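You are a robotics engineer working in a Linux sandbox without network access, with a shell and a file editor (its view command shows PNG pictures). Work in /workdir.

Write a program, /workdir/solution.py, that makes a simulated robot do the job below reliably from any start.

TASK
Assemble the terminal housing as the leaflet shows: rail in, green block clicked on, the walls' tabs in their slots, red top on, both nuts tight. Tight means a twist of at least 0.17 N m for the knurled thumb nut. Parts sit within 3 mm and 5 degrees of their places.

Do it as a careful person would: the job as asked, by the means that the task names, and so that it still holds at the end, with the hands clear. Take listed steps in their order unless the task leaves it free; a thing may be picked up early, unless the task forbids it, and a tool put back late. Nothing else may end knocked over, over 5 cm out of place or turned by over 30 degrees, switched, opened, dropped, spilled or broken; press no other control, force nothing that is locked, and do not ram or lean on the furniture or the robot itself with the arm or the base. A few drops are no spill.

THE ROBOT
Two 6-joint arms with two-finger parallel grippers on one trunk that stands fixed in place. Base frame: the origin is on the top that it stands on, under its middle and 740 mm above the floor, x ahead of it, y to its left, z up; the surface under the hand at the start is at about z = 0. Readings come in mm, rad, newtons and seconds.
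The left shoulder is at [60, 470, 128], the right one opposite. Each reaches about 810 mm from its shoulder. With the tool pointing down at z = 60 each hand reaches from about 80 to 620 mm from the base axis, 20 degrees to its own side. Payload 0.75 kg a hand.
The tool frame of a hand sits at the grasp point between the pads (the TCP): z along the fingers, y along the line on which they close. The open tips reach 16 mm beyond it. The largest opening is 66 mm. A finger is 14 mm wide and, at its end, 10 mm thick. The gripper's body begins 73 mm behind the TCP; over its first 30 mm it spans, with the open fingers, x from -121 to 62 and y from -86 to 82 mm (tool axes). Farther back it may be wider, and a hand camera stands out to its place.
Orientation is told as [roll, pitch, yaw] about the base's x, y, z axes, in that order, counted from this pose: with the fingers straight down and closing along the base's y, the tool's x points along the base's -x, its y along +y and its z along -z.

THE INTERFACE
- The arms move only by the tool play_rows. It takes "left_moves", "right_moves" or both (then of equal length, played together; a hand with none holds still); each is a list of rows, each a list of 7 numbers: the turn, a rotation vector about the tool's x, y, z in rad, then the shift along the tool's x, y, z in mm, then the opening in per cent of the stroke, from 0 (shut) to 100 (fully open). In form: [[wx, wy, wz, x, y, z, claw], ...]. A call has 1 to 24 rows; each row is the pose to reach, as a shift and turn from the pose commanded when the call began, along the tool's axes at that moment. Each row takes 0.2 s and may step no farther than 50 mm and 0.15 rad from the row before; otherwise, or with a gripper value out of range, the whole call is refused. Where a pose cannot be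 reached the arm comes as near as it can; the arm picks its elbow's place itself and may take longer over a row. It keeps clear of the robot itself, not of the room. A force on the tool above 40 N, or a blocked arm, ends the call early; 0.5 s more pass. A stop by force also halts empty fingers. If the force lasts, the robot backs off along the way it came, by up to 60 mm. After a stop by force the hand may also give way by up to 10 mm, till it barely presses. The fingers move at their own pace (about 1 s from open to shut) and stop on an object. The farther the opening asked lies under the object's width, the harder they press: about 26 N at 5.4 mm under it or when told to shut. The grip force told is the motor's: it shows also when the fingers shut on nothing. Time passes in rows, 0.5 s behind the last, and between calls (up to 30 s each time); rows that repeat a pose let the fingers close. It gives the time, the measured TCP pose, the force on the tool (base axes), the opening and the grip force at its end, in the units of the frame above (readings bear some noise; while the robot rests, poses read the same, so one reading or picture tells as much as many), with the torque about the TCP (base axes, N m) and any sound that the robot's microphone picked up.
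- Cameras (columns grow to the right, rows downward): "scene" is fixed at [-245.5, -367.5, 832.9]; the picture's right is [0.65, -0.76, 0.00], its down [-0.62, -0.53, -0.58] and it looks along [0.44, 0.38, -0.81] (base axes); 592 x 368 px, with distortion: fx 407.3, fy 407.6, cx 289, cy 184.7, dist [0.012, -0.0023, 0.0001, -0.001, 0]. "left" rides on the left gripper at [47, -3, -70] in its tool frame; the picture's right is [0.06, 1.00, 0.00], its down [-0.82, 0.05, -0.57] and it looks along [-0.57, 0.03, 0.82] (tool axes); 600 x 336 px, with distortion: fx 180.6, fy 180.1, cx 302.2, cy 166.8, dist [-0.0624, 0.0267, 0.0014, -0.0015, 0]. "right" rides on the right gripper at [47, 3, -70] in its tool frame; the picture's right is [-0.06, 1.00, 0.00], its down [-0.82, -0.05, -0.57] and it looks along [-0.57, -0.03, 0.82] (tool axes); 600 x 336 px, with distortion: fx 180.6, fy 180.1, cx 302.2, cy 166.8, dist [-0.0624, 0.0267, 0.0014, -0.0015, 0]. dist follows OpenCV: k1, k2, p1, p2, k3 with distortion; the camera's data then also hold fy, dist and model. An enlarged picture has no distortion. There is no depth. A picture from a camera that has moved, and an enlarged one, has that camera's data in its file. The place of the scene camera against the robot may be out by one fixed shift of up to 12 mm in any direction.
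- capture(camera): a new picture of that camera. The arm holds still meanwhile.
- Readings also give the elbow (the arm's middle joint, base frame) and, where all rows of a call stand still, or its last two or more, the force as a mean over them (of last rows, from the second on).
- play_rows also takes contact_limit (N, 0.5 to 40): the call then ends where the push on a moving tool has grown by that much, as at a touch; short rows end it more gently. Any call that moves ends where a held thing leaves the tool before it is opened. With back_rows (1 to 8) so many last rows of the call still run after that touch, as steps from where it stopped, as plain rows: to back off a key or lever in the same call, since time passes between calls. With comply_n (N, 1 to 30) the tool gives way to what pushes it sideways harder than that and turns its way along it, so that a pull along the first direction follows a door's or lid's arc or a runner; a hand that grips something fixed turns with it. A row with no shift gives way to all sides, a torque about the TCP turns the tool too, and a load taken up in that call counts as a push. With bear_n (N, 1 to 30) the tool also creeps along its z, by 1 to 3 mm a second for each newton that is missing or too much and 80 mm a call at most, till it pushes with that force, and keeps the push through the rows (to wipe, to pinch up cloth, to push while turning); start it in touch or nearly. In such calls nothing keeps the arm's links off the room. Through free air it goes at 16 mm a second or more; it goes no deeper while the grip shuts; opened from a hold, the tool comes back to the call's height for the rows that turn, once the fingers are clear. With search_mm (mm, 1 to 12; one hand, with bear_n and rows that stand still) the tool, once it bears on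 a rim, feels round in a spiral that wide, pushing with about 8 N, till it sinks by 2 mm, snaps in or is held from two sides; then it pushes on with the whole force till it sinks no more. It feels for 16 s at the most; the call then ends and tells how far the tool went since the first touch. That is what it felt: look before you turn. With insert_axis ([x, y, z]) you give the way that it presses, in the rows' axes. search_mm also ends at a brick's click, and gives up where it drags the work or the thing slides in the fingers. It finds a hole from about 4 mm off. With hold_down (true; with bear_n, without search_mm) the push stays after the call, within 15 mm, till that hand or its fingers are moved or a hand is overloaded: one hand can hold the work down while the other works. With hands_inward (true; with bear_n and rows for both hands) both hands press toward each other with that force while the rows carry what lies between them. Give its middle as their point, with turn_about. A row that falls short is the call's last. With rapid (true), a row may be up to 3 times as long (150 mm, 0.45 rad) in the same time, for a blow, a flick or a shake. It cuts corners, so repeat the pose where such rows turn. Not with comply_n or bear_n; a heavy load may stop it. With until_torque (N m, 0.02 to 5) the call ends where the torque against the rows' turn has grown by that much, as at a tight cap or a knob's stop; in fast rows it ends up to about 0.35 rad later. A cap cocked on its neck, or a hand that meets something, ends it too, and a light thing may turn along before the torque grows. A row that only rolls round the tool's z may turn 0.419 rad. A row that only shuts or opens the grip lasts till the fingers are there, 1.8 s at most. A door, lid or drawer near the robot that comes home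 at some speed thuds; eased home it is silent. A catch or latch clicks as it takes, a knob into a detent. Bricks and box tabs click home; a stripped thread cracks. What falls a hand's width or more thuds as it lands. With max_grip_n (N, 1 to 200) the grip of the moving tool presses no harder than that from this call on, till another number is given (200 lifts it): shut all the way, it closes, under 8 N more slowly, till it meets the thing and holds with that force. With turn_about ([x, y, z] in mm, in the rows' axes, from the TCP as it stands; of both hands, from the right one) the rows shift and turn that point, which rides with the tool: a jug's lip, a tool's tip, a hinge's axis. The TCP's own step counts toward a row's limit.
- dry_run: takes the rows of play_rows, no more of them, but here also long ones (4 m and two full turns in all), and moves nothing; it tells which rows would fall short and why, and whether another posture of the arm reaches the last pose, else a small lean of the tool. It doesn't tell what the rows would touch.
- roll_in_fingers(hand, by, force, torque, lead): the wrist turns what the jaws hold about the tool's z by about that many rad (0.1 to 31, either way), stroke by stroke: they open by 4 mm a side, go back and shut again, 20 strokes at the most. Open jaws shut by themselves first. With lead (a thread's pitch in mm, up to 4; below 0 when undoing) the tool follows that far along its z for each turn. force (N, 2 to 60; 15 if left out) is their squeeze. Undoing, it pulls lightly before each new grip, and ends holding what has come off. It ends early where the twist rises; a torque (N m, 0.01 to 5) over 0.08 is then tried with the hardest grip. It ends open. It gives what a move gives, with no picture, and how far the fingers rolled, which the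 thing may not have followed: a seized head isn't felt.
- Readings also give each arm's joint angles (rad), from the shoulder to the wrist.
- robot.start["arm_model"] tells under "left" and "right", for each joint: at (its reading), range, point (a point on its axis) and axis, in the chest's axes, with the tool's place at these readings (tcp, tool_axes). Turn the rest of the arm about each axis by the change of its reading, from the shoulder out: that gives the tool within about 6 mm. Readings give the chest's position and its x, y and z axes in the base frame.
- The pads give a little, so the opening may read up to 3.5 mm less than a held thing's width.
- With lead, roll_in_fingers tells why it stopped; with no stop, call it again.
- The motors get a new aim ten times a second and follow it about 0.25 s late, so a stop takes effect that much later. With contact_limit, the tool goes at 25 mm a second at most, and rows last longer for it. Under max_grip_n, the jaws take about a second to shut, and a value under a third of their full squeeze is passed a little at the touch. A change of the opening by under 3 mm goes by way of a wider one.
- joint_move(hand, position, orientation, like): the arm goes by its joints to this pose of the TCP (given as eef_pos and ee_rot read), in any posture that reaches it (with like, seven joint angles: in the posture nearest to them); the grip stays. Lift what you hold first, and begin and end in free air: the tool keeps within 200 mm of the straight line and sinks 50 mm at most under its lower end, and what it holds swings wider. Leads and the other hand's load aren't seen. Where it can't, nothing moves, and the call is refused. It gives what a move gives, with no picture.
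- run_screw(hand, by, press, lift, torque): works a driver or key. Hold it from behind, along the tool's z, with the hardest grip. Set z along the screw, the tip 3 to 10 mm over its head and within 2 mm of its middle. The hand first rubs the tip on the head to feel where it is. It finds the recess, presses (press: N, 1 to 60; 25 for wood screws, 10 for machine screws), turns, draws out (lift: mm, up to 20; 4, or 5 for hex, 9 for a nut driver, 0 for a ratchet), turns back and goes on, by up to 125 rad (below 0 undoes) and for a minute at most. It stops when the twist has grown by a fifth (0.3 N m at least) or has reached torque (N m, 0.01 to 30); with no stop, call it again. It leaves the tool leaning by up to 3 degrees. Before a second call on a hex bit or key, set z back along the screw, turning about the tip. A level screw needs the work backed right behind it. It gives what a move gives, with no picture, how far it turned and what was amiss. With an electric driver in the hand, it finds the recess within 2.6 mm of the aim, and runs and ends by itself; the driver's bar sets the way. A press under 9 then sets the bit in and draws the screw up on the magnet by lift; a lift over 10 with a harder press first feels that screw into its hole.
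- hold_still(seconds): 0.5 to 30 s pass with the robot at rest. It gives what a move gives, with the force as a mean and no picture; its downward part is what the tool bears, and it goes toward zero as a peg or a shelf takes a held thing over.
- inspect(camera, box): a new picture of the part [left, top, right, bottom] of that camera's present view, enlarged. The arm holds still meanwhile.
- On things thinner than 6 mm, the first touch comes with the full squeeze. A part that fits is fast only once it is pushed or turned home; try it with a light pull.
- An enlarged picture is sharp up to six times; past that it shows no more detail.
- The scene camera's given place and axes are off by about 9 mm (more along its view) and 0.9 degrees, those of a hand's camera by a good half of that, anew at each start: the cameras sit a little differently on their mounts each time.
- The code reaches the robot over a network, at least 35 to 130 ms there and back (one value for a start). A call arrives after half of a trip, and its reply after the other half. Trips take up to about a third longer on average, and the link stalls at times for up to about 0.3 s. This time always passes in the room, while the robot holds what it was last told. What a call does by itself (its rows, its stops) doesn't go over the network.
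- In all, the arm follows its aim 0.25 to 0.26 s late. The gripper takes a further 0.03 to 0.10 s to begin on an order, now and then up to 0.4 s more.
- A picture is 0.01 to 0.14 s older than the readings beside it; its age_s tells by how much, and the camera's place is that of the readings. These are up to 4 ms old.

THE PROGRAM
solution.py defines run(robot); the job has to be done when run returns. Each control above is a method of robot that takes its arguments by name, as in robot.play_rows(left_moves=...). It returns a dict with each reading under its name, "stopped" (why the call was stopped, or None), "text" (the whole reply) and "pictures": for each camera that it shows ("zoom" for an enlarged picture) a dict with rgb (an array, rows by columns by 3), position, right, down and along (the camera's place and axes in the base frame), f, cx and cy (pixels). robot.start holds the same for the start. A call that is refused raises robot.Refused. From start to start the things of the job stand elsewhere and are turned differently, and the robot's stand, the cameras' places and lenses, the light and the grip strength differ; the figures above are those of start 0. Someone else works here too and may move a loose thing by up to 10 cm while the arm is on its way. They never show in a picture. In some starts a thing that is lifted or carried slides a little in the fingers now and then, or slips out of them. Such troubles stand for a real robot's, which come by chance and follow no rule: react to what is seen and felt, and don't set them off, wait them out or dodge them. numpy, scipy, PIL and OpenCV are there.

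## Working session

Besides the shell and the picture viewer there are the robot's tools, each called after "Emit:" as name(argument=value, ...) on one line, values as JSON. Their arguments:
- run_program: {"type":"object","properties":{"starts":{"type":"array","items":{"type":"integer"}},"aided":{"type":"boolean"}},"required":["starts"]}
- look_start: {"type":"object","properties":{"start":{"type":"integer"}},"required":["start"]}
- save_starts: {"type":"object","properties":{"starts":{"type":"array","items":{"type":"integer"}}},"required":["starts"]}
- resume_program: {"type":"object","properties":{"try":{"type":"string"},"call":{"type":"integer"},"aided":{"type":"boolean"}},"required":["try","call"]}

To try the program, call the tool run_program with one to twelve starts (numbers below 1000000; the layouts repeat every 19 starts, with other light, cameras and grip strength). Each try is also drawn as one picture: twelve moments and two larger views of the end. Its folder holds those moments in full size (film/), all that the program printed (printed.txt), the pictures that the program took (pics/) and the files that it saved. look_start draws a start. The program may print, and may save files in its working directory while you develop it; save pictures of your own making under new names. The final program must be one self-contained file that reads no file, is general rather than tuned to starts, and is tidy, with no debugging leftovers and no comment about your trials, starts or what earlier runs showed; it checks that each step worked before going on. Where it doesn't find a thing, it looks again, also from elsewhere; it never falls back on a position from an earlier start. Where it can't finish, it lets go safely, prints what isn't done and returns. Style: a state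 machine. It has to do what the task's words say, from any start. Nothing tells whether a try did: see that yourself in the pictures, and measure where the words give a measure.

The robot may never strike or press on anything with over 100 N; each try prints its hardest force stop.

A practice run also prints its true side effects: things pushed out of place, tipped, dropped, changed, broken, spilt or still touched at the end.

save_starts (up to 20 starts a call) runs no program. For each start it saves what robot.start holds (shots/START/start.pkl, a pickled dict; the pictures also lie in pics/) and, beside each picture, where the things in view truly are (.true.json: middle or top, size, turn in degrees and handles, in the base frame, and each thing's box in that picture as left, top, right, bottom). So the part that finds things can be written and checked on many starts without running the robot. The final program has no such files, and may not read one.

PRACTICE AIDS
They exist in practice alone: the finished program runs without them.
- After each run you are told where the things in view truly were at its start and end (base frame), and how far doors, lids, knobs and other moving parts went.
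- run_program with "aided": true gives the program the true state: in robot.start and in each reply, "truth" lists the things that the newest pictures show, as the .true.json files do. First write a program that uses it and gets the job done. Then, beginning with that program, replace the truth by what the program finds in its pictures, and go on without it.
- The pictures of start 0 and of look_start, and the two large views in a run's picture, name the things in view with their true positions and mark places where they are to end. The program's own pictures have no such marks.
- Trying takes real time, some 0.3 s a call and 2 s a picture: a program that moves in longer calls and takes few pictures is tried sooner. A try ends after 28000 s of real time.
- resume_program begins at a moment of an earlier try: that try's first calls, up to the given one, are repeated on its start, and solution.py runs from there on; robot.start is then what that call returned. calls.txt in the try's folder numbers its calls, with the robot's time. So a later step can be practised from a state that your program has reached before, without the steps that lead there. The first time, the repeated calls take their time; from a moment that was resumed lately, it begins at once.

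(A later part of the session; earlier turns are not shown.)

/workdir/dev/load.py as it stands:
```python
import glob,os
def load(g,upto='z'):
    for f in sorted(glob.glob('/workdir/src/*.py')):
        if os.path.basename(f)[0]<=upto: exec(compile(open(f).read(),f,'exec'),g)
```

```bash
cd /workdir && cat src/h_plan.py src/i_job.py; cat solution.py; ls runs; cat tmp/lay.py tmp/sim.py
```

```text
# --------------------------------------------------------------------------- what to hold where

# tip: where the fingertips go on the part; yaws: how the tool may be turned on it;
# width: what the fingers close on; opening: how wide they come and go.
Grasp = collections.namedtuple("Grasp", "tip yaws width opening")
GRASPS = {"rail": Grasp((0, 0, 3.5), (0, 180), 35.0, 50.0),
          "block": Grasp((0, 0, 13), (0, 180, 90, 270), 42.0, 58.0),
          "wall": Grasp((0, -21, 44), (0, 180), 2.0, 18.0),
          "top": Grasp((0, 0, 14.5), (0, 180), 15.5, 32.0),
          "nut": Grasp((0, 0, 4.5), range(0, 360, 30), 23.5, 38.0)}
# Where a part ends on the base, and how far above that it first meets what guides it.
SEATS = {"rail": (flat(0, 0, 0, DECK), 64.0), "block": (flat(0, 0, 0, 26.5), 9.0),
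         "wall": (flat(0, -23, 0, 8.0), 8.0), "top": (flat(0, 0, 0, 62.5), 9.5),
         "nut": (flat(STUD_X, 0, 0, 72.5), 7.5)}
HALF_TURN = flat(0, 0, math.pi)
CARRY = 98.0          # a part's underside this high clears everything but the leaflet

# `seat` is None where the part is only brought to `stage`, for a better hold.
Plan = collections.namedtuple("Plan", "cost arm part hold seat stage")


def raised(T, height):
    return pose(height * Z) @ T


class Planner:
    """Chooses the hand and the hold that bring a part to its seat, by way of the table if need be."""

    def __init__(self, scene, mover):
        self.scene, self.mover = scene, mover

    @staticmethod
    def holds(kind):
        """The part's poses in the tool's frame, each with how far the tool leans."""
        grasp = GRASPS[kind]
        for lean, yaw in itertools.product((0, 14, -14, 28, -28), grasp.yaws):
            tip = np.add(grasp.tip, 7 * abs(math.sin(lean * DEG)) * Z)
            yield inv(pose(tip, rot(Z * yaw * DEG) @ TOOL_DOWN @ rot(Y * lean * DEG)) @ pose(-TIP * Z)), abs(lean)

    def seats(self, kind):
        """The free seats for a part of this kind, in every way that it may be turned."""
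        taken = [part.seat[:2, 3] for part in self.scene.parts if part.kind == kind and part.seat is not None]
        seats = [seat for seat in (SEATS[kind][0], HALF_TURN @ SEATS[kind][0])
                 if all(np.linalg.norm(seat[:2, 3] - other) > 20 for other in taken)]
        return [seat @ flat(0, 0, yaw * DEG) for seat in seats for yaw in (range(0, 360, 45) if kind == "nut" else [0])]

    def strain(self, arm, part, place, hold, least_room=1.5):
        """How awkward it is to come down on a part at this place; infinite where it can't be done."""
        tool = place @ inv(hold)
        qs = [arm.joints_for(raised(tool, s * (CARRY - place[2, 3])), 0.06) for s in (0, 0.3, 1)]
        if any(q is None for q in qs) or np.abs(qs[0] - qs[2]).max() > 1.0:
            return math.inf
        room = self.mover.room(arm, qs, GRASPS[part.kind].opening, ignore=[part], other_q=False).min()
        if room < least_room:
            return math.inf
        return 3 * max(0.0, 1.0 - qs[0][2]) + 0.1 * max(0.0, 12 - room) + 0.1 * abs(qs[0][5])

    def endings(self, part):
        """For each arm and hold, the best seat and what it costs."""
        base, found = self.scene.base.spot.place, []
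        for arm, (hold, lean) in itertools.product(self.scene.arms, self.holds(part.kind)):
            if lean <= (0 if part.kind == "nut" else 14):
                cost, seat = min(((self.strain(arm, part, base @ seat, hold, -3.0), seat) for seat in self.seats(part.kind)),
                                 key=lambda option: option[0])
                if cost < math.inf:
                    found.append(Plan(cost + 0.15 * lean, arm, part, hold, seat, None))
        return found

    def direct(self, part, place, endings):
        plans = [plan._replace(cost=plan.cost + self.strain(plan.arm, part, place, plan.hold)) for plan in endings]
        return min((plan for plan in plans if plan.cost < math.inf), key=lambda plan: plan.cost, default=None)

    def stages(self, part):
        """Free places on the table between the arms, those with most room first."""
        others = [other for other in self.scene.parts if other is not part and other.spot]
        solids = np.concatenate([moved_planes(other.spot.place, box_planes(*other.shape.corners[[0, -1]])[None])
                                 for other in others])
        outline = part.shape.point[::8] * (1, 1, 0) + 2 * Z
        found = []
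        for x, y, yaw in itertools.product(range(110, 441, 30), range(-210, 211, 30),
                                           [0] if part.kind == "nut" else range(0, 360, 45)):
            place = flat(x, y, yaw * DEG)
            points = apply(place, outline)
            room = min((np.einsum("ki,mji->kmj", points, solids[..., :3]) + solids[..., 3]).max(axis=2).min(),
                       np.linalg.norm(points, axis=1).min() - 60)
            if room > 18:
                found.append((min(room, 45) - 0.1 * abs(y) - 0.1 * abs(x - 220), place))
        return [place for _, place in sorted(found, key=lambda option: -option[0])]

    def relay(self, part, endings):
        """A plan that brings the part to where a direct plan can take it."""
        starts = [Plan(self.strain(arm, part, part.spot.place, hold) + 0.05 * lean, arm, part, hold, None, None)
                  for arm, (hold, lean) in itertools.product(self.scene.arms, self.holds(part.kind))]
        starts = sorted((plan for plan in starts if plan.cost < math.inf), key=lambda plan: plan.cost)[:8]
        plans = []
        for stage in self.stages(part)[:300] if starts and endings else ():
            first = min((plan._replace(cost=plan.cost + self.strain(plan.arm, part, stage, plan.hold), stage=stage)
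                         for plan in starts), key=lambda plan: plan.cost)
            second = self.direct(part, stage, endings) if first.cost < math.inf else None
            if second:
                plans.append(first._replace(cost=first.cost + second.cost + 4))
            if len(plans) == 10:
                break
        return min(plans, key=lambda plan: plan.cost, default=None)

    def plan(self, parts):
        """The best plan for any one of these parts, or None."""
        endings = {part: self.endings(part) for part in parts}
        plans = [self.direct(part, part.spot.place, endings[part]) for part in parts]
        if not any(plan and plan.cost < 5 for plan in plans):
            plans += [self.relay(part, endings[part]) for part in parts]
        return min(filter(None, plans), key=lambda plan: plan.cost, default=None)

    def watch_poses(self, plan):
        """Readings from which the other hand sees both the base and the part above its seat, best first."""
        scene, holder, watcher = self.scene, plan.arm, self.scene.other(plan.arm)
        base = scene.base.spot.place
        place = raised(base @ plan.seat, SEATS[plan.part.kind][1] + 3)
        tool = place @ inv(plan.hold)
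        works = [holder.solve(raised(tool, height)) - holder.offsets for height in (-10, CARRY - place[2, 3])]
        solids = [moved_planes(scene.place(part), part.shape.solids) for part in scene.parts if not (part.lost or part.arm)]
        solids += [moved_planes(place, plan.part.shape.solids), moved_planes(tool, finger_solids(GRASPS[plan.part.kind].width))]
        solids, target = np.concatenate(solids), (base[:3, 3] + place[:3, 3]) / 2 + 25 * Z
        found = []
        for distance, bearing, elevation in itertools.product((330, 390, 470), range(0, 360, 20), (30, 42)):
            q = self.mover.aimed(watcher, target, distance, bearing * DEG, elevation * DEG)
            if q is None or min(self.mover.room(watcher, q, STROKE, other_q=work)[0] for work in works) < 30:
                continue
            eye, merit = (watcher.tool(q) @ watcher.mount)[:3, 3], elevation ** 0.5 / distance
            for shape, at, power in ((plan.part.shape, place, 1.0), (scene.base.shape, base, 0.4)):
                _, _, probe, facing = shape.facing(apply(inv(at), eye))
                merit *= shape.weight[facing][~hidden(apply(at, probe[facing]), eye, solids)].sum() ** power
            found.append((merit / (1 + 0.03 * np.abs(q - watcher.q).sum()), q))
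        return [q for _, q in sorted(found, key=lambda option: -option[0])]
# --------------------------------------------------------------------------- the job

ORDER = ("rail", "block", "wall", "wall", "top", "nut", "nut")


class Setback(Exception):
    """A step did not work out."""


class State(enum.Enum):
    SURVEY, CHOOSE, FETCH, STAGE, ALIGN, INSERT, TIGHTEN, RELEASE, VERIFY, RECOVER, FINISH, DONE = range(12)


def note(*words):
    pass


class Job:
    def __init__(self, robot):
        link = Link(robot)
        self.scene = Scene([Arm(link, "left"), Arm(link, "right")])
        self.mover = Mover(self.scene)
        self.finder = Survey(self.scene, self.mover)
        self.planner = Planner(self.scene, self.mover)
        self.plan = None
        self.state = State.SURVEY

    def step(self):
        self.state = getattr(self, self.state.name.lower())()

    def survey(self):
        scene, finder = self.scene, self.finder
        shots = []
        for arm in scene.arms:
            arm.engage()
        for arm in scene.arms:
            own = finder.sweep(arm)
            arm.gains = colour_gains(own)
            shots += own
        if not finder.meet_base(shots):
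            raise Setback("the base is not to be seen")
        finder.locate(scene.leaflet, shots)
        for arm in scene.arms[::-1]:
            finder.calibrate(arm)
        scene.leaflet.put()
        for part in scene.parts[1:]:
            finder.locate(part, shots)
        return State.CHOOSE

    def choose(self):
        fitted = sum(part.seat is not None for part in self.scene.parts)
        if fitted == len(ORDER):
            return State.FINISH
        self.plan = self.planner.plan([part for part in self.scene.parts if part.kind == ORDER[fitted] and part.spot])
        return State.FETCH

    def fetch(self):
        scene, arm, part, grasp = self.scene, self.plan.arm, self.plan.part, GRASPS[self.plan.part.kind]

        def tool(height=0.0):
            return raised(part.spot.place @ inv(self.plan.hold), height)

        if not self.mover.bring(arm, arm.joints_for(tool(CARRY)), then=[arm.joints_for(tool())]):
            raise Setback("no way to the part")
        if not scene.check(arm, part, margin=25.0):
            raise Setback("not there")
        low = part.shape.corners[-1, 2] - grasp.tip[2] + 14
        arm.glide(tool(low), 20.0)
        if not scene.check(arm, part):
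            raise Setback("not there 2")
        arm.claw = 100 * grasp.opening / STROKE
        arm.grip(grasp.opening)
        arm.glide(tool(), 8.0)
        left = arm.settle(tool(), 1.0, lever=40.0, depth=0.7, tries=3)
        arm.grip(0.0)
        note("grip", left, arm.width, arm.reading("grasp_force"), to_twist(inv(tool()) @ arm.tool()))
        miss = to_twist(inv(arm.tool() @ self.plan.hold) @ part.spot.place)
        hold, start = self.plan.hold @ pose(miss[:3]), arm.tool()
        hold[1, 3] = self.plan.hold[1, 3]
        part.put(arm=arm, hold=hold)
        arm.glide(raised(start, CARRY), 14.0)
        note("lifted", arm.width)
        return State.STAGE if self.plan.seat is None else State.ALIGN

    def measure(self):
        """Sets the hold anew from pictures of the part and the base. Gives the part's pose on the base."""
        scene, arm, part = self.scene, self.plan.arm, self.plan.part
        points = np.r_[scene.corners(part), scene.corners(scene.base)[::2]]
        watching = scene.shoot(scene.other(arm), points, 10.0)
        own = scene.shoot(arm, points, 10.0)
        look = Look(scene, watching, own)
        shares = [look.find(scene.base, watching), look.find(part, watching)]
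        first = look.between(scene.base, part)
        if shares[0]:
            scene.learn(look.sighting(scene.base, watching))
        shares += [look.find(scene.base, own), look.find(part, own)]
        found = look.between(scene.base, part)
        expected = inv(scene.base.spot.place) @ scene.place(part)
        note("measure", shares, to_twist(inv(expected) @ first) * [1, 1, 1, 57, 57, 57], to_twist(inv(first) @ found) * [1, 1, 1, 57, 57, 57],
             np.sqrt(np.diag(look.fit.doubt(look.bodies[scene.base], look.bodies[part]))) * [1, 1, 1, 57, 57, 57])
        self.look = look
        if not (shares[0] and shares[1]):
            raise Setback("not seen in the hand")
        part.hold = inv(arm.tool()) @ scene.base.spot.place @ found
        return found

    def above_seat(self, height):
        """The tool's pose at which the held part is this far above its seat."""
        return raised(self.scene.base.spot.place @ self.plan.seat, height) @ inv(self.plan.part.hold)

    def height(self):
        return (self.scene.place(self.plan.part)[2, 3] - self.plan.seat[2, 3])

    def align(self):
        scene, arm, part = self.scene, self.plan.arm, self.plan.part
        entry = SEATS[part.kind][1]
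        if not self.mover.bring(arm, arm.joints_for(self.above_seat(CARRY - self.plan.seat[2, 3]), -0.04), floor=88.0):
            raise Setback("no way to the base")
        if not any(self.mover.go(scene.other(arm), q, floor=90.0) for q in self.planner.watch_poses(self.plan)[:4]):
            raise Setback("no view")
        if part.kind == "wall":
            aside = pose(scene.base.spot.place[:3, :3] @ self.plan.seat[:3, :3] @ (-10 * Y))
            arm.glide(aside @ self.above_seat(75), 12.0)
            arm.glide(aside @ self.above_seat(entry + 18), 12.0)
        self.measure()
        arm.glide(self.above_seat(entry + 4), 8.0)
        self.measure()
        return State.INSERT

    def insert(self):
        arm, part = self.plan.arm, self.plan.part
        entry = SEATS[part.kind][1]
        left = arm.settle(self.above_seat(entry + 2), 0.55, lever=0.0 if part.kind == "nut" else 50.0, depth=0.2)
        note("settled", left, to_twist(inv(self.above_seat(entry + 2)) @ arm.tool()))
        arm.glide(self.above_seat(entry - 6), 2.5, learn=False)
        note("in", self.height(), to_twist(inv(self.above_seat(0)) @ arm.tool()), arm.reading("wrist_force"))
        if self.height() < entry - 3 and entry > 20:
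            arm.glide(self.above_seat(0), 6.0, learn=False)
            note("down", self.height(), to_twist(inv(self.above_seat(0)) @ arm.tool()), arm.reading("wrist_force"))
        for force in (3, 8, 14, 20, 26)[:5 if part.kind == "block" else 2]:
            reply = arm.press(self.above_seat(self.height()), force)
            note("press", force, self.height(), to_twist(inv(self.above_seat(0)) @ arm.tool()), arm.reading("wrist_force"),
                 [line for line in reply["text"].splitlines() if not line.startswith(("left", "right", "chest", "time"))])
        note("at", to_twist(inv(self.plan.seat) @ self.measure()) * [1, 1, 1, 57, 57, 57])
        return State.TIGHTEN if part.kind == "nut" else State.RELEASE

    def release(self):
        arm, part = self.plan.arm, self.plan.part
        arm.follow([arm.q], learn=False)
        arm.grip(GRASPS[part.kind].opening - (8 if part.kind == "wall" else 0))
        part.put(seat=self.plan.seat)
        arm.glide(raised(arm.tool(), CARRY + TIP + 15 - arm.tool()[2, 3]), 14.0)
        arm.grip(STROKE)
        return State.VERIFY

    def verify(self):
        scene, part = self.scene, self.plan.part
        scene.base.put(spot=Spot(scene.base.spot.place, 3.0, 0.03))
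        shots = [scene.shoot(arm, np.r_[scene.corners(scene.base), scene.corners(part)]) for arm in scene.arms]
        look = Look(scene, *shots, apart=part)
        shares = [look.find(thing, shot) for thing in (scene.base, part) for shot in shots]
        for share, shot in zip(shares, shots):
            if share:
                scene.learn(look.sighting(scene.base, shot))
        self.look = look
        note("verify", shares, to_twist(inv(part.seat) @ look.between(scene.base, part)) * [1, 1, 1, 57, 57, 57],
             "base moved", to_twist(inv(scene.base.spot.guess) @ scene.base.spot.place)[LEVEL] * [1, 1, 57])
        return State.CHOOSE

    def stage(self):
        raise Setback("stage")

    def tighten(self):
        arm = self.plan.arm
        arm.follow([arm.q], learn=False)
        for turn in range(4):
            before = arm.tool()
            reply = arm.link.move("roll_in_fingers", hand=arm.name, by=20.0, force=15.0, torque=0.3, lead=1.0)
            note(reply["stopped"], [line for line in reply["text"].splitlines() if not line.startswith(("left", "right", "chest"))],
                 [k for k in reply if not k.startswith(("left", "right", "chest"))],
                 to_twist(inv(before) @ arm.tool()) * [1, 1, 1, 57, 57, 57], arm.width, self.height(), arm.reading("wrist_torque") * 10)
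            self.scene.shoot(self.scene.other(arm), self.scene.corners(self.scene.base), 40.0)
            if "twist" in reply["text"]:
                break
        arm.aim = arm.aim_for(arm.q, np.zeros(6))
        arm.claw = 100 * arm.width / STROKE
        return State.RELEASE

    def finish(self):
        return State.DONE
import sys; sys.path.insert(0,'/workdir/dev')
from harness import *
def run(robot):
    job=start(robot,'/workdir/runs/014_start0/ck_186_ALIGN.pkl'); arm=job.plan.arm; sc=job.scene
    try:
        job.step()
        for off in [(0,0,0),(0,-.9,0),(0,-1.5,0),(0,-2.2,0),(0,.9,0),(0,1.5,0),(1,0,0),(1.7,0,0),(-1,0,0),(-1.7,0,0),(0,0,.8),(0,0,-1.5)]:
            S=sc.base.spot.place@job.plan.seat; D=S@flat(off[0],off[1],off[2]*DEG)@inv(S)
            arm.glide(D@job.above_seat(11),4); arm.settle(D@job.above_seat(10),.5,50,.2,tries=4)
            def at(): 
                t=to_twist(inv(S)@sc.place(job.plan.part)); return t[[0,1,5,2]]*[1,1,57,1]
            a=at(); arm.glide(D@job.above_seat(3),2.5,learn=False); b=at(); arm.press(D@job.above_seat(job.height()),4); c=at()
            if c[3]>3: arm.press(D@job.above_seat(job.height()),9)
            note('X',off,a,b,c,at())
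            arm.glide(raised(arm.tool(),11-job.height()),4,learn=False)
        job.measure()
    except Exception: note(traceback.format_exc())
002_start1
003_start0
004_start0
005_start0
006_start0
007_start0
007_start1
007_start4
008_start0
009_start1
010_start0
011_start0
011_start9
012_start13
012_start16
012_start22
012_start33
012_start45
012_start5
013_start0
014_start0
015_start0
016_start0
017_start0
import json,glob,pickle,numpy as np
N={'slotted housing base':'base','top hat rail':'rail','bent housing wall':'wall','housing top':'top','terminal block':'block','knurled thumb nut':'nut','housing leaflet':'leaflet'}
def layout(s):
    L=[]
    for c in('scene','left','right'):
        for t in json.load(open(f'/workdir/shots/{s}/pics/000_{c}.true.json'))['things']:
            e=(N.get(t['name'],t['name']),t['centre'][0],t['centre'][1],t['yaw'])
            if e not in L: L.append(e)
    return sorted(L)
if __name__=='__main__':
  for s in range(19):
    st=pickle.load(open(f'shots/{s}/start.pkl','rb'))
    print(s,' '.join(f'{n[:2]}({x:.0f},{y:.0f}'+(f',{a:.0f})' if n!='nut' else ')') for n,x,y,a in layout(s)),'L',np.round(st['left_eef_pos']).astype(int),'R',np.round(st['right_eef_pos']).astype(int))
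import sys,pickle; sys.path.insert(0,'/workdir/dev'); sys.path.insert(0,'/workdir/tmp')
from load import load; load(globals())
from lay import layout
np.set_printoptions(precision=2,suppress=True,linewidth=200)
class FakeRobot:
    def __init__(s,n): s.start=pickle.load(open(f'/workdir/shots/{n}/start.pkl','rb'))
def world(n):
    link=Link(FakeRobot(n)); sc=Scene([Arm(link,'left'),Arm(link,'right')])
    for k,x,y,a in layout(n):
        p=next(p for p in sc.parts if p.kind==k and p.lost); p.put(spot=Spot(flat(x,y,a*DEG),3,.03))
    return sc
```

View /workdir/start0/pics/000_scene.png

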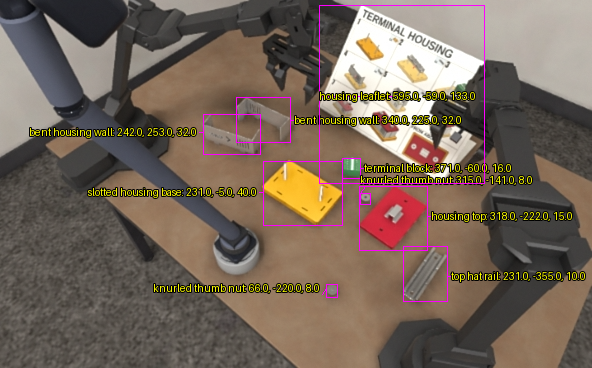

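```bash
cd /workdir && ls runs/015_start0 | head -80; grep -v settle\  runs/014_start0/notes.txt | cut -c1-220 | head -70; ls tmp | head -100
```

```text
calls.txt
ck_197_INSERT.pkl
ck_202_RELEASE.pkl
ck_206_VERIFY.pkl
ck_208_CHOOSE.pkl
ck_208_FETCH.pkl
ck_218_ALIGN.pkl
ck_226_INSERT.pkl
ck_239_RELEASE.pkl
ck_243_VERIFY.pkl
ck_245_CHOOSE.pkl
ck_245_FETCH.pkl
ck_254_ALIGN.pkl
ck_261_INSERT.pkl
ck_266_TIGHTEN.pkl
ck_275_RELEASE.pkl
film
film.png
look_197.jpg
look_202.jpg
look_208.jpg
look_226.jpg
look_239.jpg
look_245.jpg
look_261.jpg
look_266.jpg
notes.txt
pics
printed.txt
solution.py
155 measure [0.91 0.88 0.83 0.91] [-0.4 0.3 -0.5 -0.1 0.5 0.3] [-0.3 -0.2 -0.2 0.1 0.1 -0.2] [0.3 0.3 0.3 0.2 0.2 0.2]
158 measure [0.88 0.93 0.81 0.92] [-0.2 -1.1 -1.2 -0.2 -0.1 0.3] [0.5 1.5 1.3 -0.1 0.1 -0.3] [0.3 0.2 0.3 0.2 0.2 0.2]
158 == INSERT
166 settled 1.70 [-1.4 -0.7 -1.9 0.0 -0.0 0.0]
167 in 1.92 [0.4 0.1 -1.9 -0.0 0.0 -0.0] [0.20 0.80 -1.10]
168 press 3 0.48 [0.6 -0.0 -0.5 0.0 0.0 0.0] [1.20 -5.30 5.30] []
169 press 8 0.31 [0.6 -0.2 -0.3 -0.0 -0.0 0.0] [0.60 1.50 6.80] []
171 measure [0.84 0.97 0.72 0.94] [-0.4 -0.9 -0.7 0.3 0.3 0.1] [0.3 0.6 0.6 -0.3 -0.0 -0.2] [0.3 0.3 0.3 0.2 0.2 0.2]
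171 at [-0.6 -0.5 0.2 -0.0 0.2 -0.0]
171 == RELEASE
175 == VERIFY
177 verify [0.86 0.86 0.81 0.96] [-0.6 0.3 0.3 0.4 0.2 -0.1] base moved [-0.0 0.5 -0.0]
177 == CHOOSE
177 == FETCH wall left 1.02 
185 grip 0.92 1.20 25.70 [0.0 -0.4 -1.0 -0.0 -0.0 0.0]
186 lifted 1.10
186 == ALIGN
194 measure [0.69 0.91 0.00 0.96] [0.0 1.0 0.3 0.1 -0.4 0.1] [0.1 -0.2 -0.2 -0.0 0.0 -0.0] [0.4 0.6 0.5 0.2 0.2 0.2]
197 measure [0.00 0.99 0.00 0.99] [-0.3 -0.5 0.4 -0.3 0.1 -0.1] [0.1 0.0 0.0 0.3 -0.1 -0.0] [1.1 1.0 0.9 0.2 0.2 0.3]
197 Traceback (most recent call last):
  File "/workdir/dev/harness.py", line 53, in drive
    job.step(); checkpoint(job)
    ~~~~~~~~^^
  File "/workdir/dev/prog.py", line 1499, in step
    self.state = getattr(self, self.state.name.lower())()
                 ~~~~~~~~~~~~~~~~~~~~~~~~~~~~~~~~~~~~~~^^
  File "/workdir/dev/prog.py", line 1597, in align
    self.measure()
    ~~~~~~~~~~~~^^
  File "/workdir/dev/prog.py", line 1573, in measure
    raise Setback("not seen in the hand")
prog.Setback: not seen in the hand

a.png
an.py
b.png
base.png
block.png
c1.py
c2.py
c3.py
cal.pkl
d1.py
f1.py
g1.py
g2.py
g3.py
geo.py
lay.py
m.py
m0.png
m10.png
mont.py
p.py
p1.py
p2.py
p3.py
rail.png
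rows.npy
s1.py
shapes_p.py
sim.py
top.png
v1.py
wall.png
```

```bash
cd /workdir && cat runs/016_start0/notes.txt | cut -c1-200 | head -70; ls runs/016_start0; tail -30 runs/016_start0/calls.txt | cut -c1-250; cat runs/016_start0/printed.txt | tail
```

```text
267 start q6 0.07 0.07 h 6.31 xy [0.0 -0.6] w 21.30 F [-1.7 -2.9 3.6] tz 0.049 None []
268 roll q6 2.84 2.85 h 5.76 xy [-0.1 -0.9] w 21.30 F [-2.3 -5.2 4.3] tz -0.101 None []
271 back q6 -2.84 -2.85 h 6.23 xy [-0.0 -1.4] w 33.40 F [-1.6 -3.8 -2.5] tz 0.050 None []
272    see 0.77 1.00 nut [-53.9 -0.7 79.4] base [236.2 -1.6] 92.44
274 press q6 -2.85 -2.85 h 6.45 xy [-0.6 -0.8] w 22.90 F [-1.0 -4.3 3.6] tz 0.039 None []
275 roll q6 2.84 2.85 h 5.16 xy [-0.1 -0.2] w 21.40 F [-0.8 -2.4 1.9] tz -0.072 None []
278 back q6 -2.84 -2.85 h 5.65 xy [0.4 -0.4] w 33.40 F [-1.8 -1.9 -0.8] tz 0.030 None []
280 press q6 -2.85 -2.84 h 5.86 xy [0.1 -0.3] w 22.60 F [0.9 2.4 7.8] tz 0.030 None []
281 roll q6 2.84 2.85 h 4.57 xy [-0.1 0.1] w 21.60 F [1.0 1.6 5.1] tz -0.041 None []
284 back q6 -2.83 -2.85 h 5.04 xy [0.1 -0.2] w 33.60 F [0.0 -0.8 -0.8] tz 0.100 None []
286 press q6 -2.85 -2.85 h 5.15 xy [0.2 0.0] w 22.30 F [-2.3 -3.0 3.5] tz 0.059 None []
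287 roll q6 2.84 2.85 h 3.73 xy [-0.1 -0.1] w 21.70 F [-0.8 -1.5 3.8] tz -0.082 None []
290 back q6 -2.84 -2.85 h 4.35 xy [0.4 0.1] w 33.20 F [-0.5 1.0 -1.5] tz 0.061 None []
291    see 0.79 1.00 nut [-52.6 -1.5 77.9] base [236.4 -2.2] 92.36
293 press q6 -2.85 -2.85 h 4.54 xy [0.7 0.2] w 22.50 F [-2.3 -3.9 3.4] tz 0.088 None []
294 roll q6 2.84 2.85 h 2.95 xy [-0.2 0.3] w 21.20 F [-0.5 -0.6 4.1] tz -0.052 None []
297 back q6 -2.84 -2.85 h 3.24 xy [-0.1 0.5] w 33.40 F [-1.5 -1.3 -1.8] tz 0.049 None []
299 press q6 -2.85 -2.85 h 3.33 xy [0.3 0.2] w 22.60 F [-2.6 -5.3 3.4] tz 0.029 None []
300 roll q6 2.84 2.85 h 1.93 xy [-0.3 0.7] w 21.50 F [-0.5 0.2 2.5] tz -0.111 None []
303 back q6 -2.83 -2.85 h 3.10 xy [0.0 0.2] w 33.30 F [-0.5 -0.7 -0.6] tz 0.060 None []
305 press q6 -2.84 -2.84 h 3.11 xy [0.5 0.3] w 22.70 F [-1.8 -4.7 4.0] tz 0.038 None []
306 roll q6 2.84 2.85 h 1.24 xy [-0.2 1.6] w 21.10 F [-0.2 -0.5 1.2] tz -0.054 None []
309 back q6 -2.84 -2.85 h 2.15 xy [0.1 1.9] w 33.30 F [-2.3 -4.1 -0.9] tz 0.049 None []
310    see 0.76 1.00 nut [-51.4 -2.0 76.2] base [236.2 -2.3] 92.23
312 press q6 -2.84 -2.84 h 2.02 xy [1.4 1.3] w 22.20 F [-1.8 -3.0 6.0] tz 0.070 None []
313 roll q6 -0.40 -0.40 h 1.34 xy [0.4 -2.4] w 21.50 F [-0.3 0.9 0.2] tz 0.309 stopped in row 8 (right hand): the torque grew by the amount asked; the commanded pose is now the measured one [stopped i
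314    see 0.79 1.00 nut [-56.1 0.4 72.2] base [236.8 -1.3] 92.27
315 step q6 -0.37 -0.34 h 1.35 xy [0.4 -2.5] w 21.50 F [0.6 -0.4 -0.1] tz -0.379 None []
316 step q6 -0.30 -0.28 h 1.34 xy [0.2 -2.4] w 21.50 F [1.7 3.7 2.3] tz -0.403 None []
317 step q6 -0.25 -0.22 h 1.34 xy [0.0 -2.4] w 21.50 F [0.9 2.7 1.3] tz -0.500 None []
318 step q6 -0.19 -0.16 h 1.25 xy [-0.3 -2.6] w 21.50 F [0.8 0.3 -0.4] tz -0.501 None []
319 step q6 -0.13 -0.10 h 1.24 xy [-0.5 -2.7] w 21.50 F [1.4 1.4 2.2] tz -0.562 None []
320 step q6 -0.07 -0.04 h 1.23 xy [-0.8 -2.9] w 21.60 F [1.3 2.2 3.1] tz -0.531 None []
321 step q6 -0.01 0.02 h 1.21 xy [-1.4 -3.3] w 22.00 F [-0.4 -1.6 1.6] tz -0.491 None []
322 step q6 0.06 0.08 h 1.30 xy [-1.8 -3.7] w 22.30 F [-0.6 -1.5 1.4] tz -0.441 None []
323    see 0.78 1.00 nut [-57.2 1.2 71.4] base [236.8 -1.3] 92.19
324 press q6 0.04 0.06 h 1.50 xy [-1.7 -3.8] w 22.00 F [2.5 6.0 5.6] tz -0.054 None []
325 step q6 0.11 0.14 h 1.30 xy [-2.5 -4.5] w 22.40 F [3.3 8.8 7.4] tz -0.304 None []
326 step q6 0.19 0.22 h 1.38 xy [-3.1 -5.0] w 22.70 F [1.2 4.5 5.3] tz -0.273 None []
327 step q6 0.28 0.30 h -1.21 xy [-7.4 -8.7] w 18.50 F [-0.9 1.7 3.4] tz -0.133 None []
328 step q6 0.35 0.38 h -1.32 xy [-8.6 -9.1] w 17.10 F [-4.7 -5.0 4.7] tz -0.183 None []
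329 step q6 0.44 0.44 h -2.54 xy [-6.2 -11.6] w 0.00 F [-1.4 -4.6 -1.0] tz 0.063 stopped in row 1 (right hand): the held thing left the tool; the commanded pose is now the measured one [stopped in row
330 step q6 0.51 0.52 h -2.82 xy [-6.2 -10.7] w 0.00 F [1.3 1.7 1.0] tz -0.099 None []
331 step q6 0.59 0.60 h -2.81 xy [-6.2 -10.6] w 0.00 F [-1.0 -1.0 0.2] tz -0.064 None []
332 step q6 0.67 0.68 h -2.81 xy [-6.4 -10.5] w 0.00 F [2.0 2.0 0.7] tz -0.092 None []
333 step q6 0.75 0.76 h -2.91 xy [-6.7 -10.4] w 0.00 F [0.6 1.1 -1.0] tz -0.025 None []
334 step q6 0.83 0.84 h -2.82 xy [-7.0 -10.3] w 0.00 F [0.4 1.3 -0.3] tz -0.094 None []
335    see 0.77 0.00 nut [-67.3 15.3 69.7] base [240.8 1.4] 94.20
calls.txt
film
film.png
notes.txt
pics
printed.txt
solution.py
306 592.7 s play_rows
307 594.1 s play_rows
308 595.4 s play_rows
309 599.0 s play_rows
310 599.1 s inspect
311 601.4 s play_rows
312 603.0 s play_rows
313 605.4 s play_rows
314 605.5 s inspect
315 607.2 s play_rows
316 608.0 s play_rows
317 608.8 s play_rows
318 609.7 s play_rows
319 610.5 s play_rows
320 611.3 s play_rows
321 612.1 s play_rows
322 613.0 s play_rows
323 613.0 s inspect
324 615.6 s play_rows
325 616.5 s play_rows
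326 617.4 s play_rows
327 618.2 s play_rows
328 619.0 s play_rows
329 620.3 s play_rows
330 621.1 s play_rows
331 621.9 s play_rows
332 622.7 s play_rows
333 623.5 s play_rows
334 624.4 s play_rows
335 624.5 s inspect
```

```bash
cd /workdir && cat runs/016_start0/solution.py; cut -c1-200 runs/015_start0/notes.txt | grep -v "   settle" | head -60; ls runs/00*/ | head -80
```

```text
import sys; sys.path.insert(0,'/workdir/dev')
from harness import *
def run(robot):
    job=start(robot,'/workdir/runs/015_start0/ck_266_TIGHTEN.pkl'); arm=job.plan.arm; sc=job.scene; T0=arm.tool()
    def say(tag,r):
        tz=np.array(arm.reading('wrist_torque'))@arm.tool()[:3,2]
        note(tag,'q6',arm.q[5],arm.aim[5],'h',job.height(),'xy',(arm.tool()-T0)[:2,3],'w',arm.width,'F',np.array(arm.reading('wrist_force')),'tz %.3f'%tz,r['stopped'],[l for l in r['text'].splitlines() if not l.startswith(('left','right_','chest','time','right joints'))])
    def see():
        sc.base.put(spot=Spot(sc.base.spot.place,2,.03)); p=job.plan.part; sh=sc.shoot(sc.other(arm),np.r_[sc.corners(sc.base),sc.corners(p)]); L=Look(sc,sh); a=L.find(sc.base,sh,.5); b=L.find(p,sh)
        if a: sc.learn(L.sighting(sc.base,sh))
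        note('   see',a,b,'nut',L.between(sc.base,p)[:3,3],'base',sc.base.spot.place[:2,3],yaw_of(sc.base.spot.place)/DEG)
    try:
        say('start',arm.press(arm.tool(),4))
        for k in range(12):
            r=arm.roll(2.85-arm.aim[5],until_torque=0.15); say('roll',r)
            if r['stopped']: break
            arm.follow([arm.q],learn=False); arm.grip(33); say('back',arm.roll(-2.85-arm.aim[5]))
            if k%3==0: see()
            arm.grip(0); say('press',arm.press(arm.tool(),3))
        see()
        for k in range(8): say('step',arm.roll(.06))
        see()
        say('press',arm.press(arm.tool(),14))
        for k in range(10): say('step',arm.roll(.08))
        see()
    except Exception: note(traceback.format_exc())
194 measure [0.83 0.86 0.88 0.94] [-1.0 0.0 0.0 0.1 -0.2 0.1] [-0.1 0.1 0.1 -0.1 0.0 -0.0] [0.3 0.2 0.3 0.2 0.2 0.2]
197 measure [0.83 0.98 0.77 0.99] [-0.3 0.2 -0.1 -0.2 0.2 0.1] [0.1 -0.1 0.0 0.2 -0.1 -0.1] [0.3 0.2 0.3 0.2 0.2 0.2]
197 == INSERT
197 settled 0.50 [-0.5 -0.0 0.1 0.0 0.0 0.0]
198 in 3.19 [0.3 0.3 -3.2 -0.0 -0.0 -0.0] [-2.40 3.50 -1.40]
199 press 3 1.07 [0.5 0.1 -1.1 -0.0 -0.0 -0.0] [1.20 -1.90 1.30] []
200 press 8 -0.23 [0.2 -0.6 0.2 -0.0 -0.0 -0.0] [3.00 -3.60 9.30] []
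202 measure [0.79 0.97 0.71 0.99] [0.9 -0.3 -0.1 -0.1 -0.4 0.1] [-0.4 0.5 0.4 0.2 0.1 -0.1] [0.3 0.3 0.3 0.2 0.2 0.2]
202 at [0.6 0.5 0.0 -0.0 -0.2 0.1]
202 == RELEASE
206 == VERIFY
208 verify [0.76 0.73 0.85 0.96] [0.6 0.3 0.0 -0.1 -0.4 0.1] base moved [0.4 -0.2 -0.1]
208 == CHOOSE
208 == FETCH top right 0.12 
217 grip 0.98 15.60 25.70 [-0.2 1.0 -0.2 -0.0 -0.0 -0.0]
218 lifted 15.60
218 == ALIGN
223 measure [0.74 0.85 0.00 0.91] [0.2 -0.1 -0.6 0.3 0.5 -0.5] [-0.0 -0.0 0.0 0.1 -0.0 0.0] [0.6 0.2 0.4 0.3 0.2 0.2]
226 measure [0.78 0.94 0.00 0.96] [-1.7 0.2 -0.0 -0.4 0.2 -0.1] [0.8 0.0 0.2 0.5 -0.2 0.1] [0.6 0.2 0.4 0.3 0.2 0.2]
226 == INSERT
234 settled 0.82 [0.6 -0.5 0.2 0.0 0.0 0.0]
235 in 8.43 [0.4 -0.7 -8.4 0.0 0.0 0.0] [0.30 -0.50 6.50]
236 press 3 2.37 [1.9 -0.3 -2.4 -0.0 0.0 0.0] [-1.70 -2.40 -0.20] []
237 press 8 0.51 [1.2 -0.3 -0.5 -0.0 0.0 0.0] [-0.20 3.70 9.50] []
239 measure [0.79 0.93 0.00 0.95] [0.2 0.2 -0.8 0.1 -0.5 0.2] [0.6 -0.0 0.4 0.3 -0.0 0.1] [0.6 0.2 0.4 0.3 0.2 0.2]
239 at [-0.7 0.0 0.2 0.6 -0.0 0.1]
239 == RELEASE
243 == VERIFY
245 verify [0.88 0.00 0.92 0.96] [-2.3 0.0 -0.0 0.4 0.1 -0.0] base moved [1.8 -0.2 0.2]
245 == CHOOSE
245 == FETCH nut right 0.77 
253 grip 0.53 22.10 26.00 [-0.6 -0.1 0.5 0.0 -0.0 -0.0]
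254 lifted 22.10
254 == ALIGN
258 measure [0.81 1.00 0.90 0.94] [-0.4 0.8 0.2 -1.0 0.4 0.0] [-0.3 -0.6 -0.4 1.2 -0.6 -0.1] [0.4 0.4 0.3 0.9 1.1 1.7]
261 measure [0.82 1.00 0.93 0.96] [0.4 0.3 0.5 -1.4 0.7 0.0] [-0.6 -0.3 -0.3 1.1 -0.8 -0.0] [0.3 0.3 0.3 0.9 1.1 1.7]
261 == INSERT
261 settled 0.38 [0.3 0.1 -0.8 0.0 0.0 0.0]
262 in 6.74 [-0.6 0.1 -6.7 0.0 0.0 -0.0] [0.50 1.00 6.20]
263 press 3 6.75 [-0.6 0.1 -6.7 0.0 0.0 -0.0] [1.90 4.70 8.20] []
264 press 8 6.75 [-0.6 0.1 -6.7 0.0 0.0 -0.0] [0.10 5.00 10.90] []
266 measure [0.79 1.00 0.97 1.00] [0.7 0.2 0.3 -1.1 0.6 0.0] [-0.5 -0.7 -0.5 1.4 -0.6 -0.1] [0.3 0.3 0.3 0.9 1.1 1.7]
266 at [0.4 0.3 6.5 0.3 0.1 0.0]
266 == TIGHTEN
268 None [time: 570.0 fingers rolled: 5.777 strokes: 4] [stopped text time fingers rolled strokes pictures] [-0.7 -6.0 9.9 1.2 0.1 171.2] 66.10 -3.41 [0.00 0.02 -0.03 0.00 0.02 -0.03 0.00 0.02 -0.03 0
270 None [time: 642.4 fingers rolled: 0.052 strokes: 3] [stopped text time fingers rolled strokes pictures] [1.1 -11.7 0.1 0.8 -0.5 -1.1] 65.50 -3.43 [-0.14 -0.03 -0.03 -0.14 -0.03 -0.03 -0.14 -0.03 -
272 None [time: 711.6 fingers rolled: 0.052 strokes: 3] [stopped text time fingers rolled strokes pictures] [-2.2 9.7 -1.8 0.4 -1.9 -47.3] 65.80 -1.73 [-0.03 0.08 0.02 -0.03 0.08 0.02 -0.03 0.08 0.02 
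274 None [time: 775.2 fingers rolled: 2.478 strokes: 4] [stopped text time fingers rolled strokes pictures] [-4.9 5.8 0.6 0.8 -0.5 49.3] 65.90 -2.52 [-0.01 0.04 -0.06 -0.01 0.04 -0.06 -0.01 0.04 -0.06
275 == RELEASE
277 Traceback (most recent call last):
  File "/workdir/dev/harness.py", line 53, in drive
    job.step(); checkpoint(job)
    ~~~~~~~~^^
  File "/workdir/dev/prog.py", line 1518, in step
    self.state = getattr(self, self.state.name.lower())()
                 ~~~~~~~~~~~~~~~~~~~~~~~~~~~~~~~~~~~~~~^^
  File "/workdir/dev/prog.py", line 1641, in release
    arm.glide(raised(arm.tool(), CARRY + TIP + 15 - arm.tool()[2, 3]), 14.0)
    ~~~~~~~~~^^^^^^^^^^^^^^^^^^^^^^^^^^^^^^^^^^^^^^^^^^^^^^^^^^^^^^^^^^^^^^^
  File "/workdir/dev/prog.py", line 738, in glide
runs/002_start1/:
pics

runs/003_start0/:
calls.txt
film
film.png
pics
printed.txt
solution.py

runs/004_start0/:
calls.txt
film
film.png
log.pkl
pics
printed.txt
solution.py

runs/005_start0/:
calls.txt
film
film.png
log.pkl
pics
printed.txt
solution.py

runs/006_start0/:
calls.txt
film
film.png
log.pkl
pics
printed.txt
solution.py

runs/007_start0/:
calls.txt
film
film.png
log.pkl
pics
printed.txt
solution.py

runs/007_start1/:
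calls.txt
film
film.png
log.pkl
pics
printed.txt
solution.py

runs/007_start4/:
calls.txt
film
film.png
log.pkl
pics
printed.txt
solution.py

runs/008_start0/:
calls.txt
film
film.png
log.pkl
pics
printed.txt
solution.py

runs/009_start1/:
calls.txt
film
film.png
log.pkl
pics
```

View /workdir/runs/015_start0/look_261.jpg

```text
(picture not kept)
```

View /workdir/runs/015_start0/look_226.jpg

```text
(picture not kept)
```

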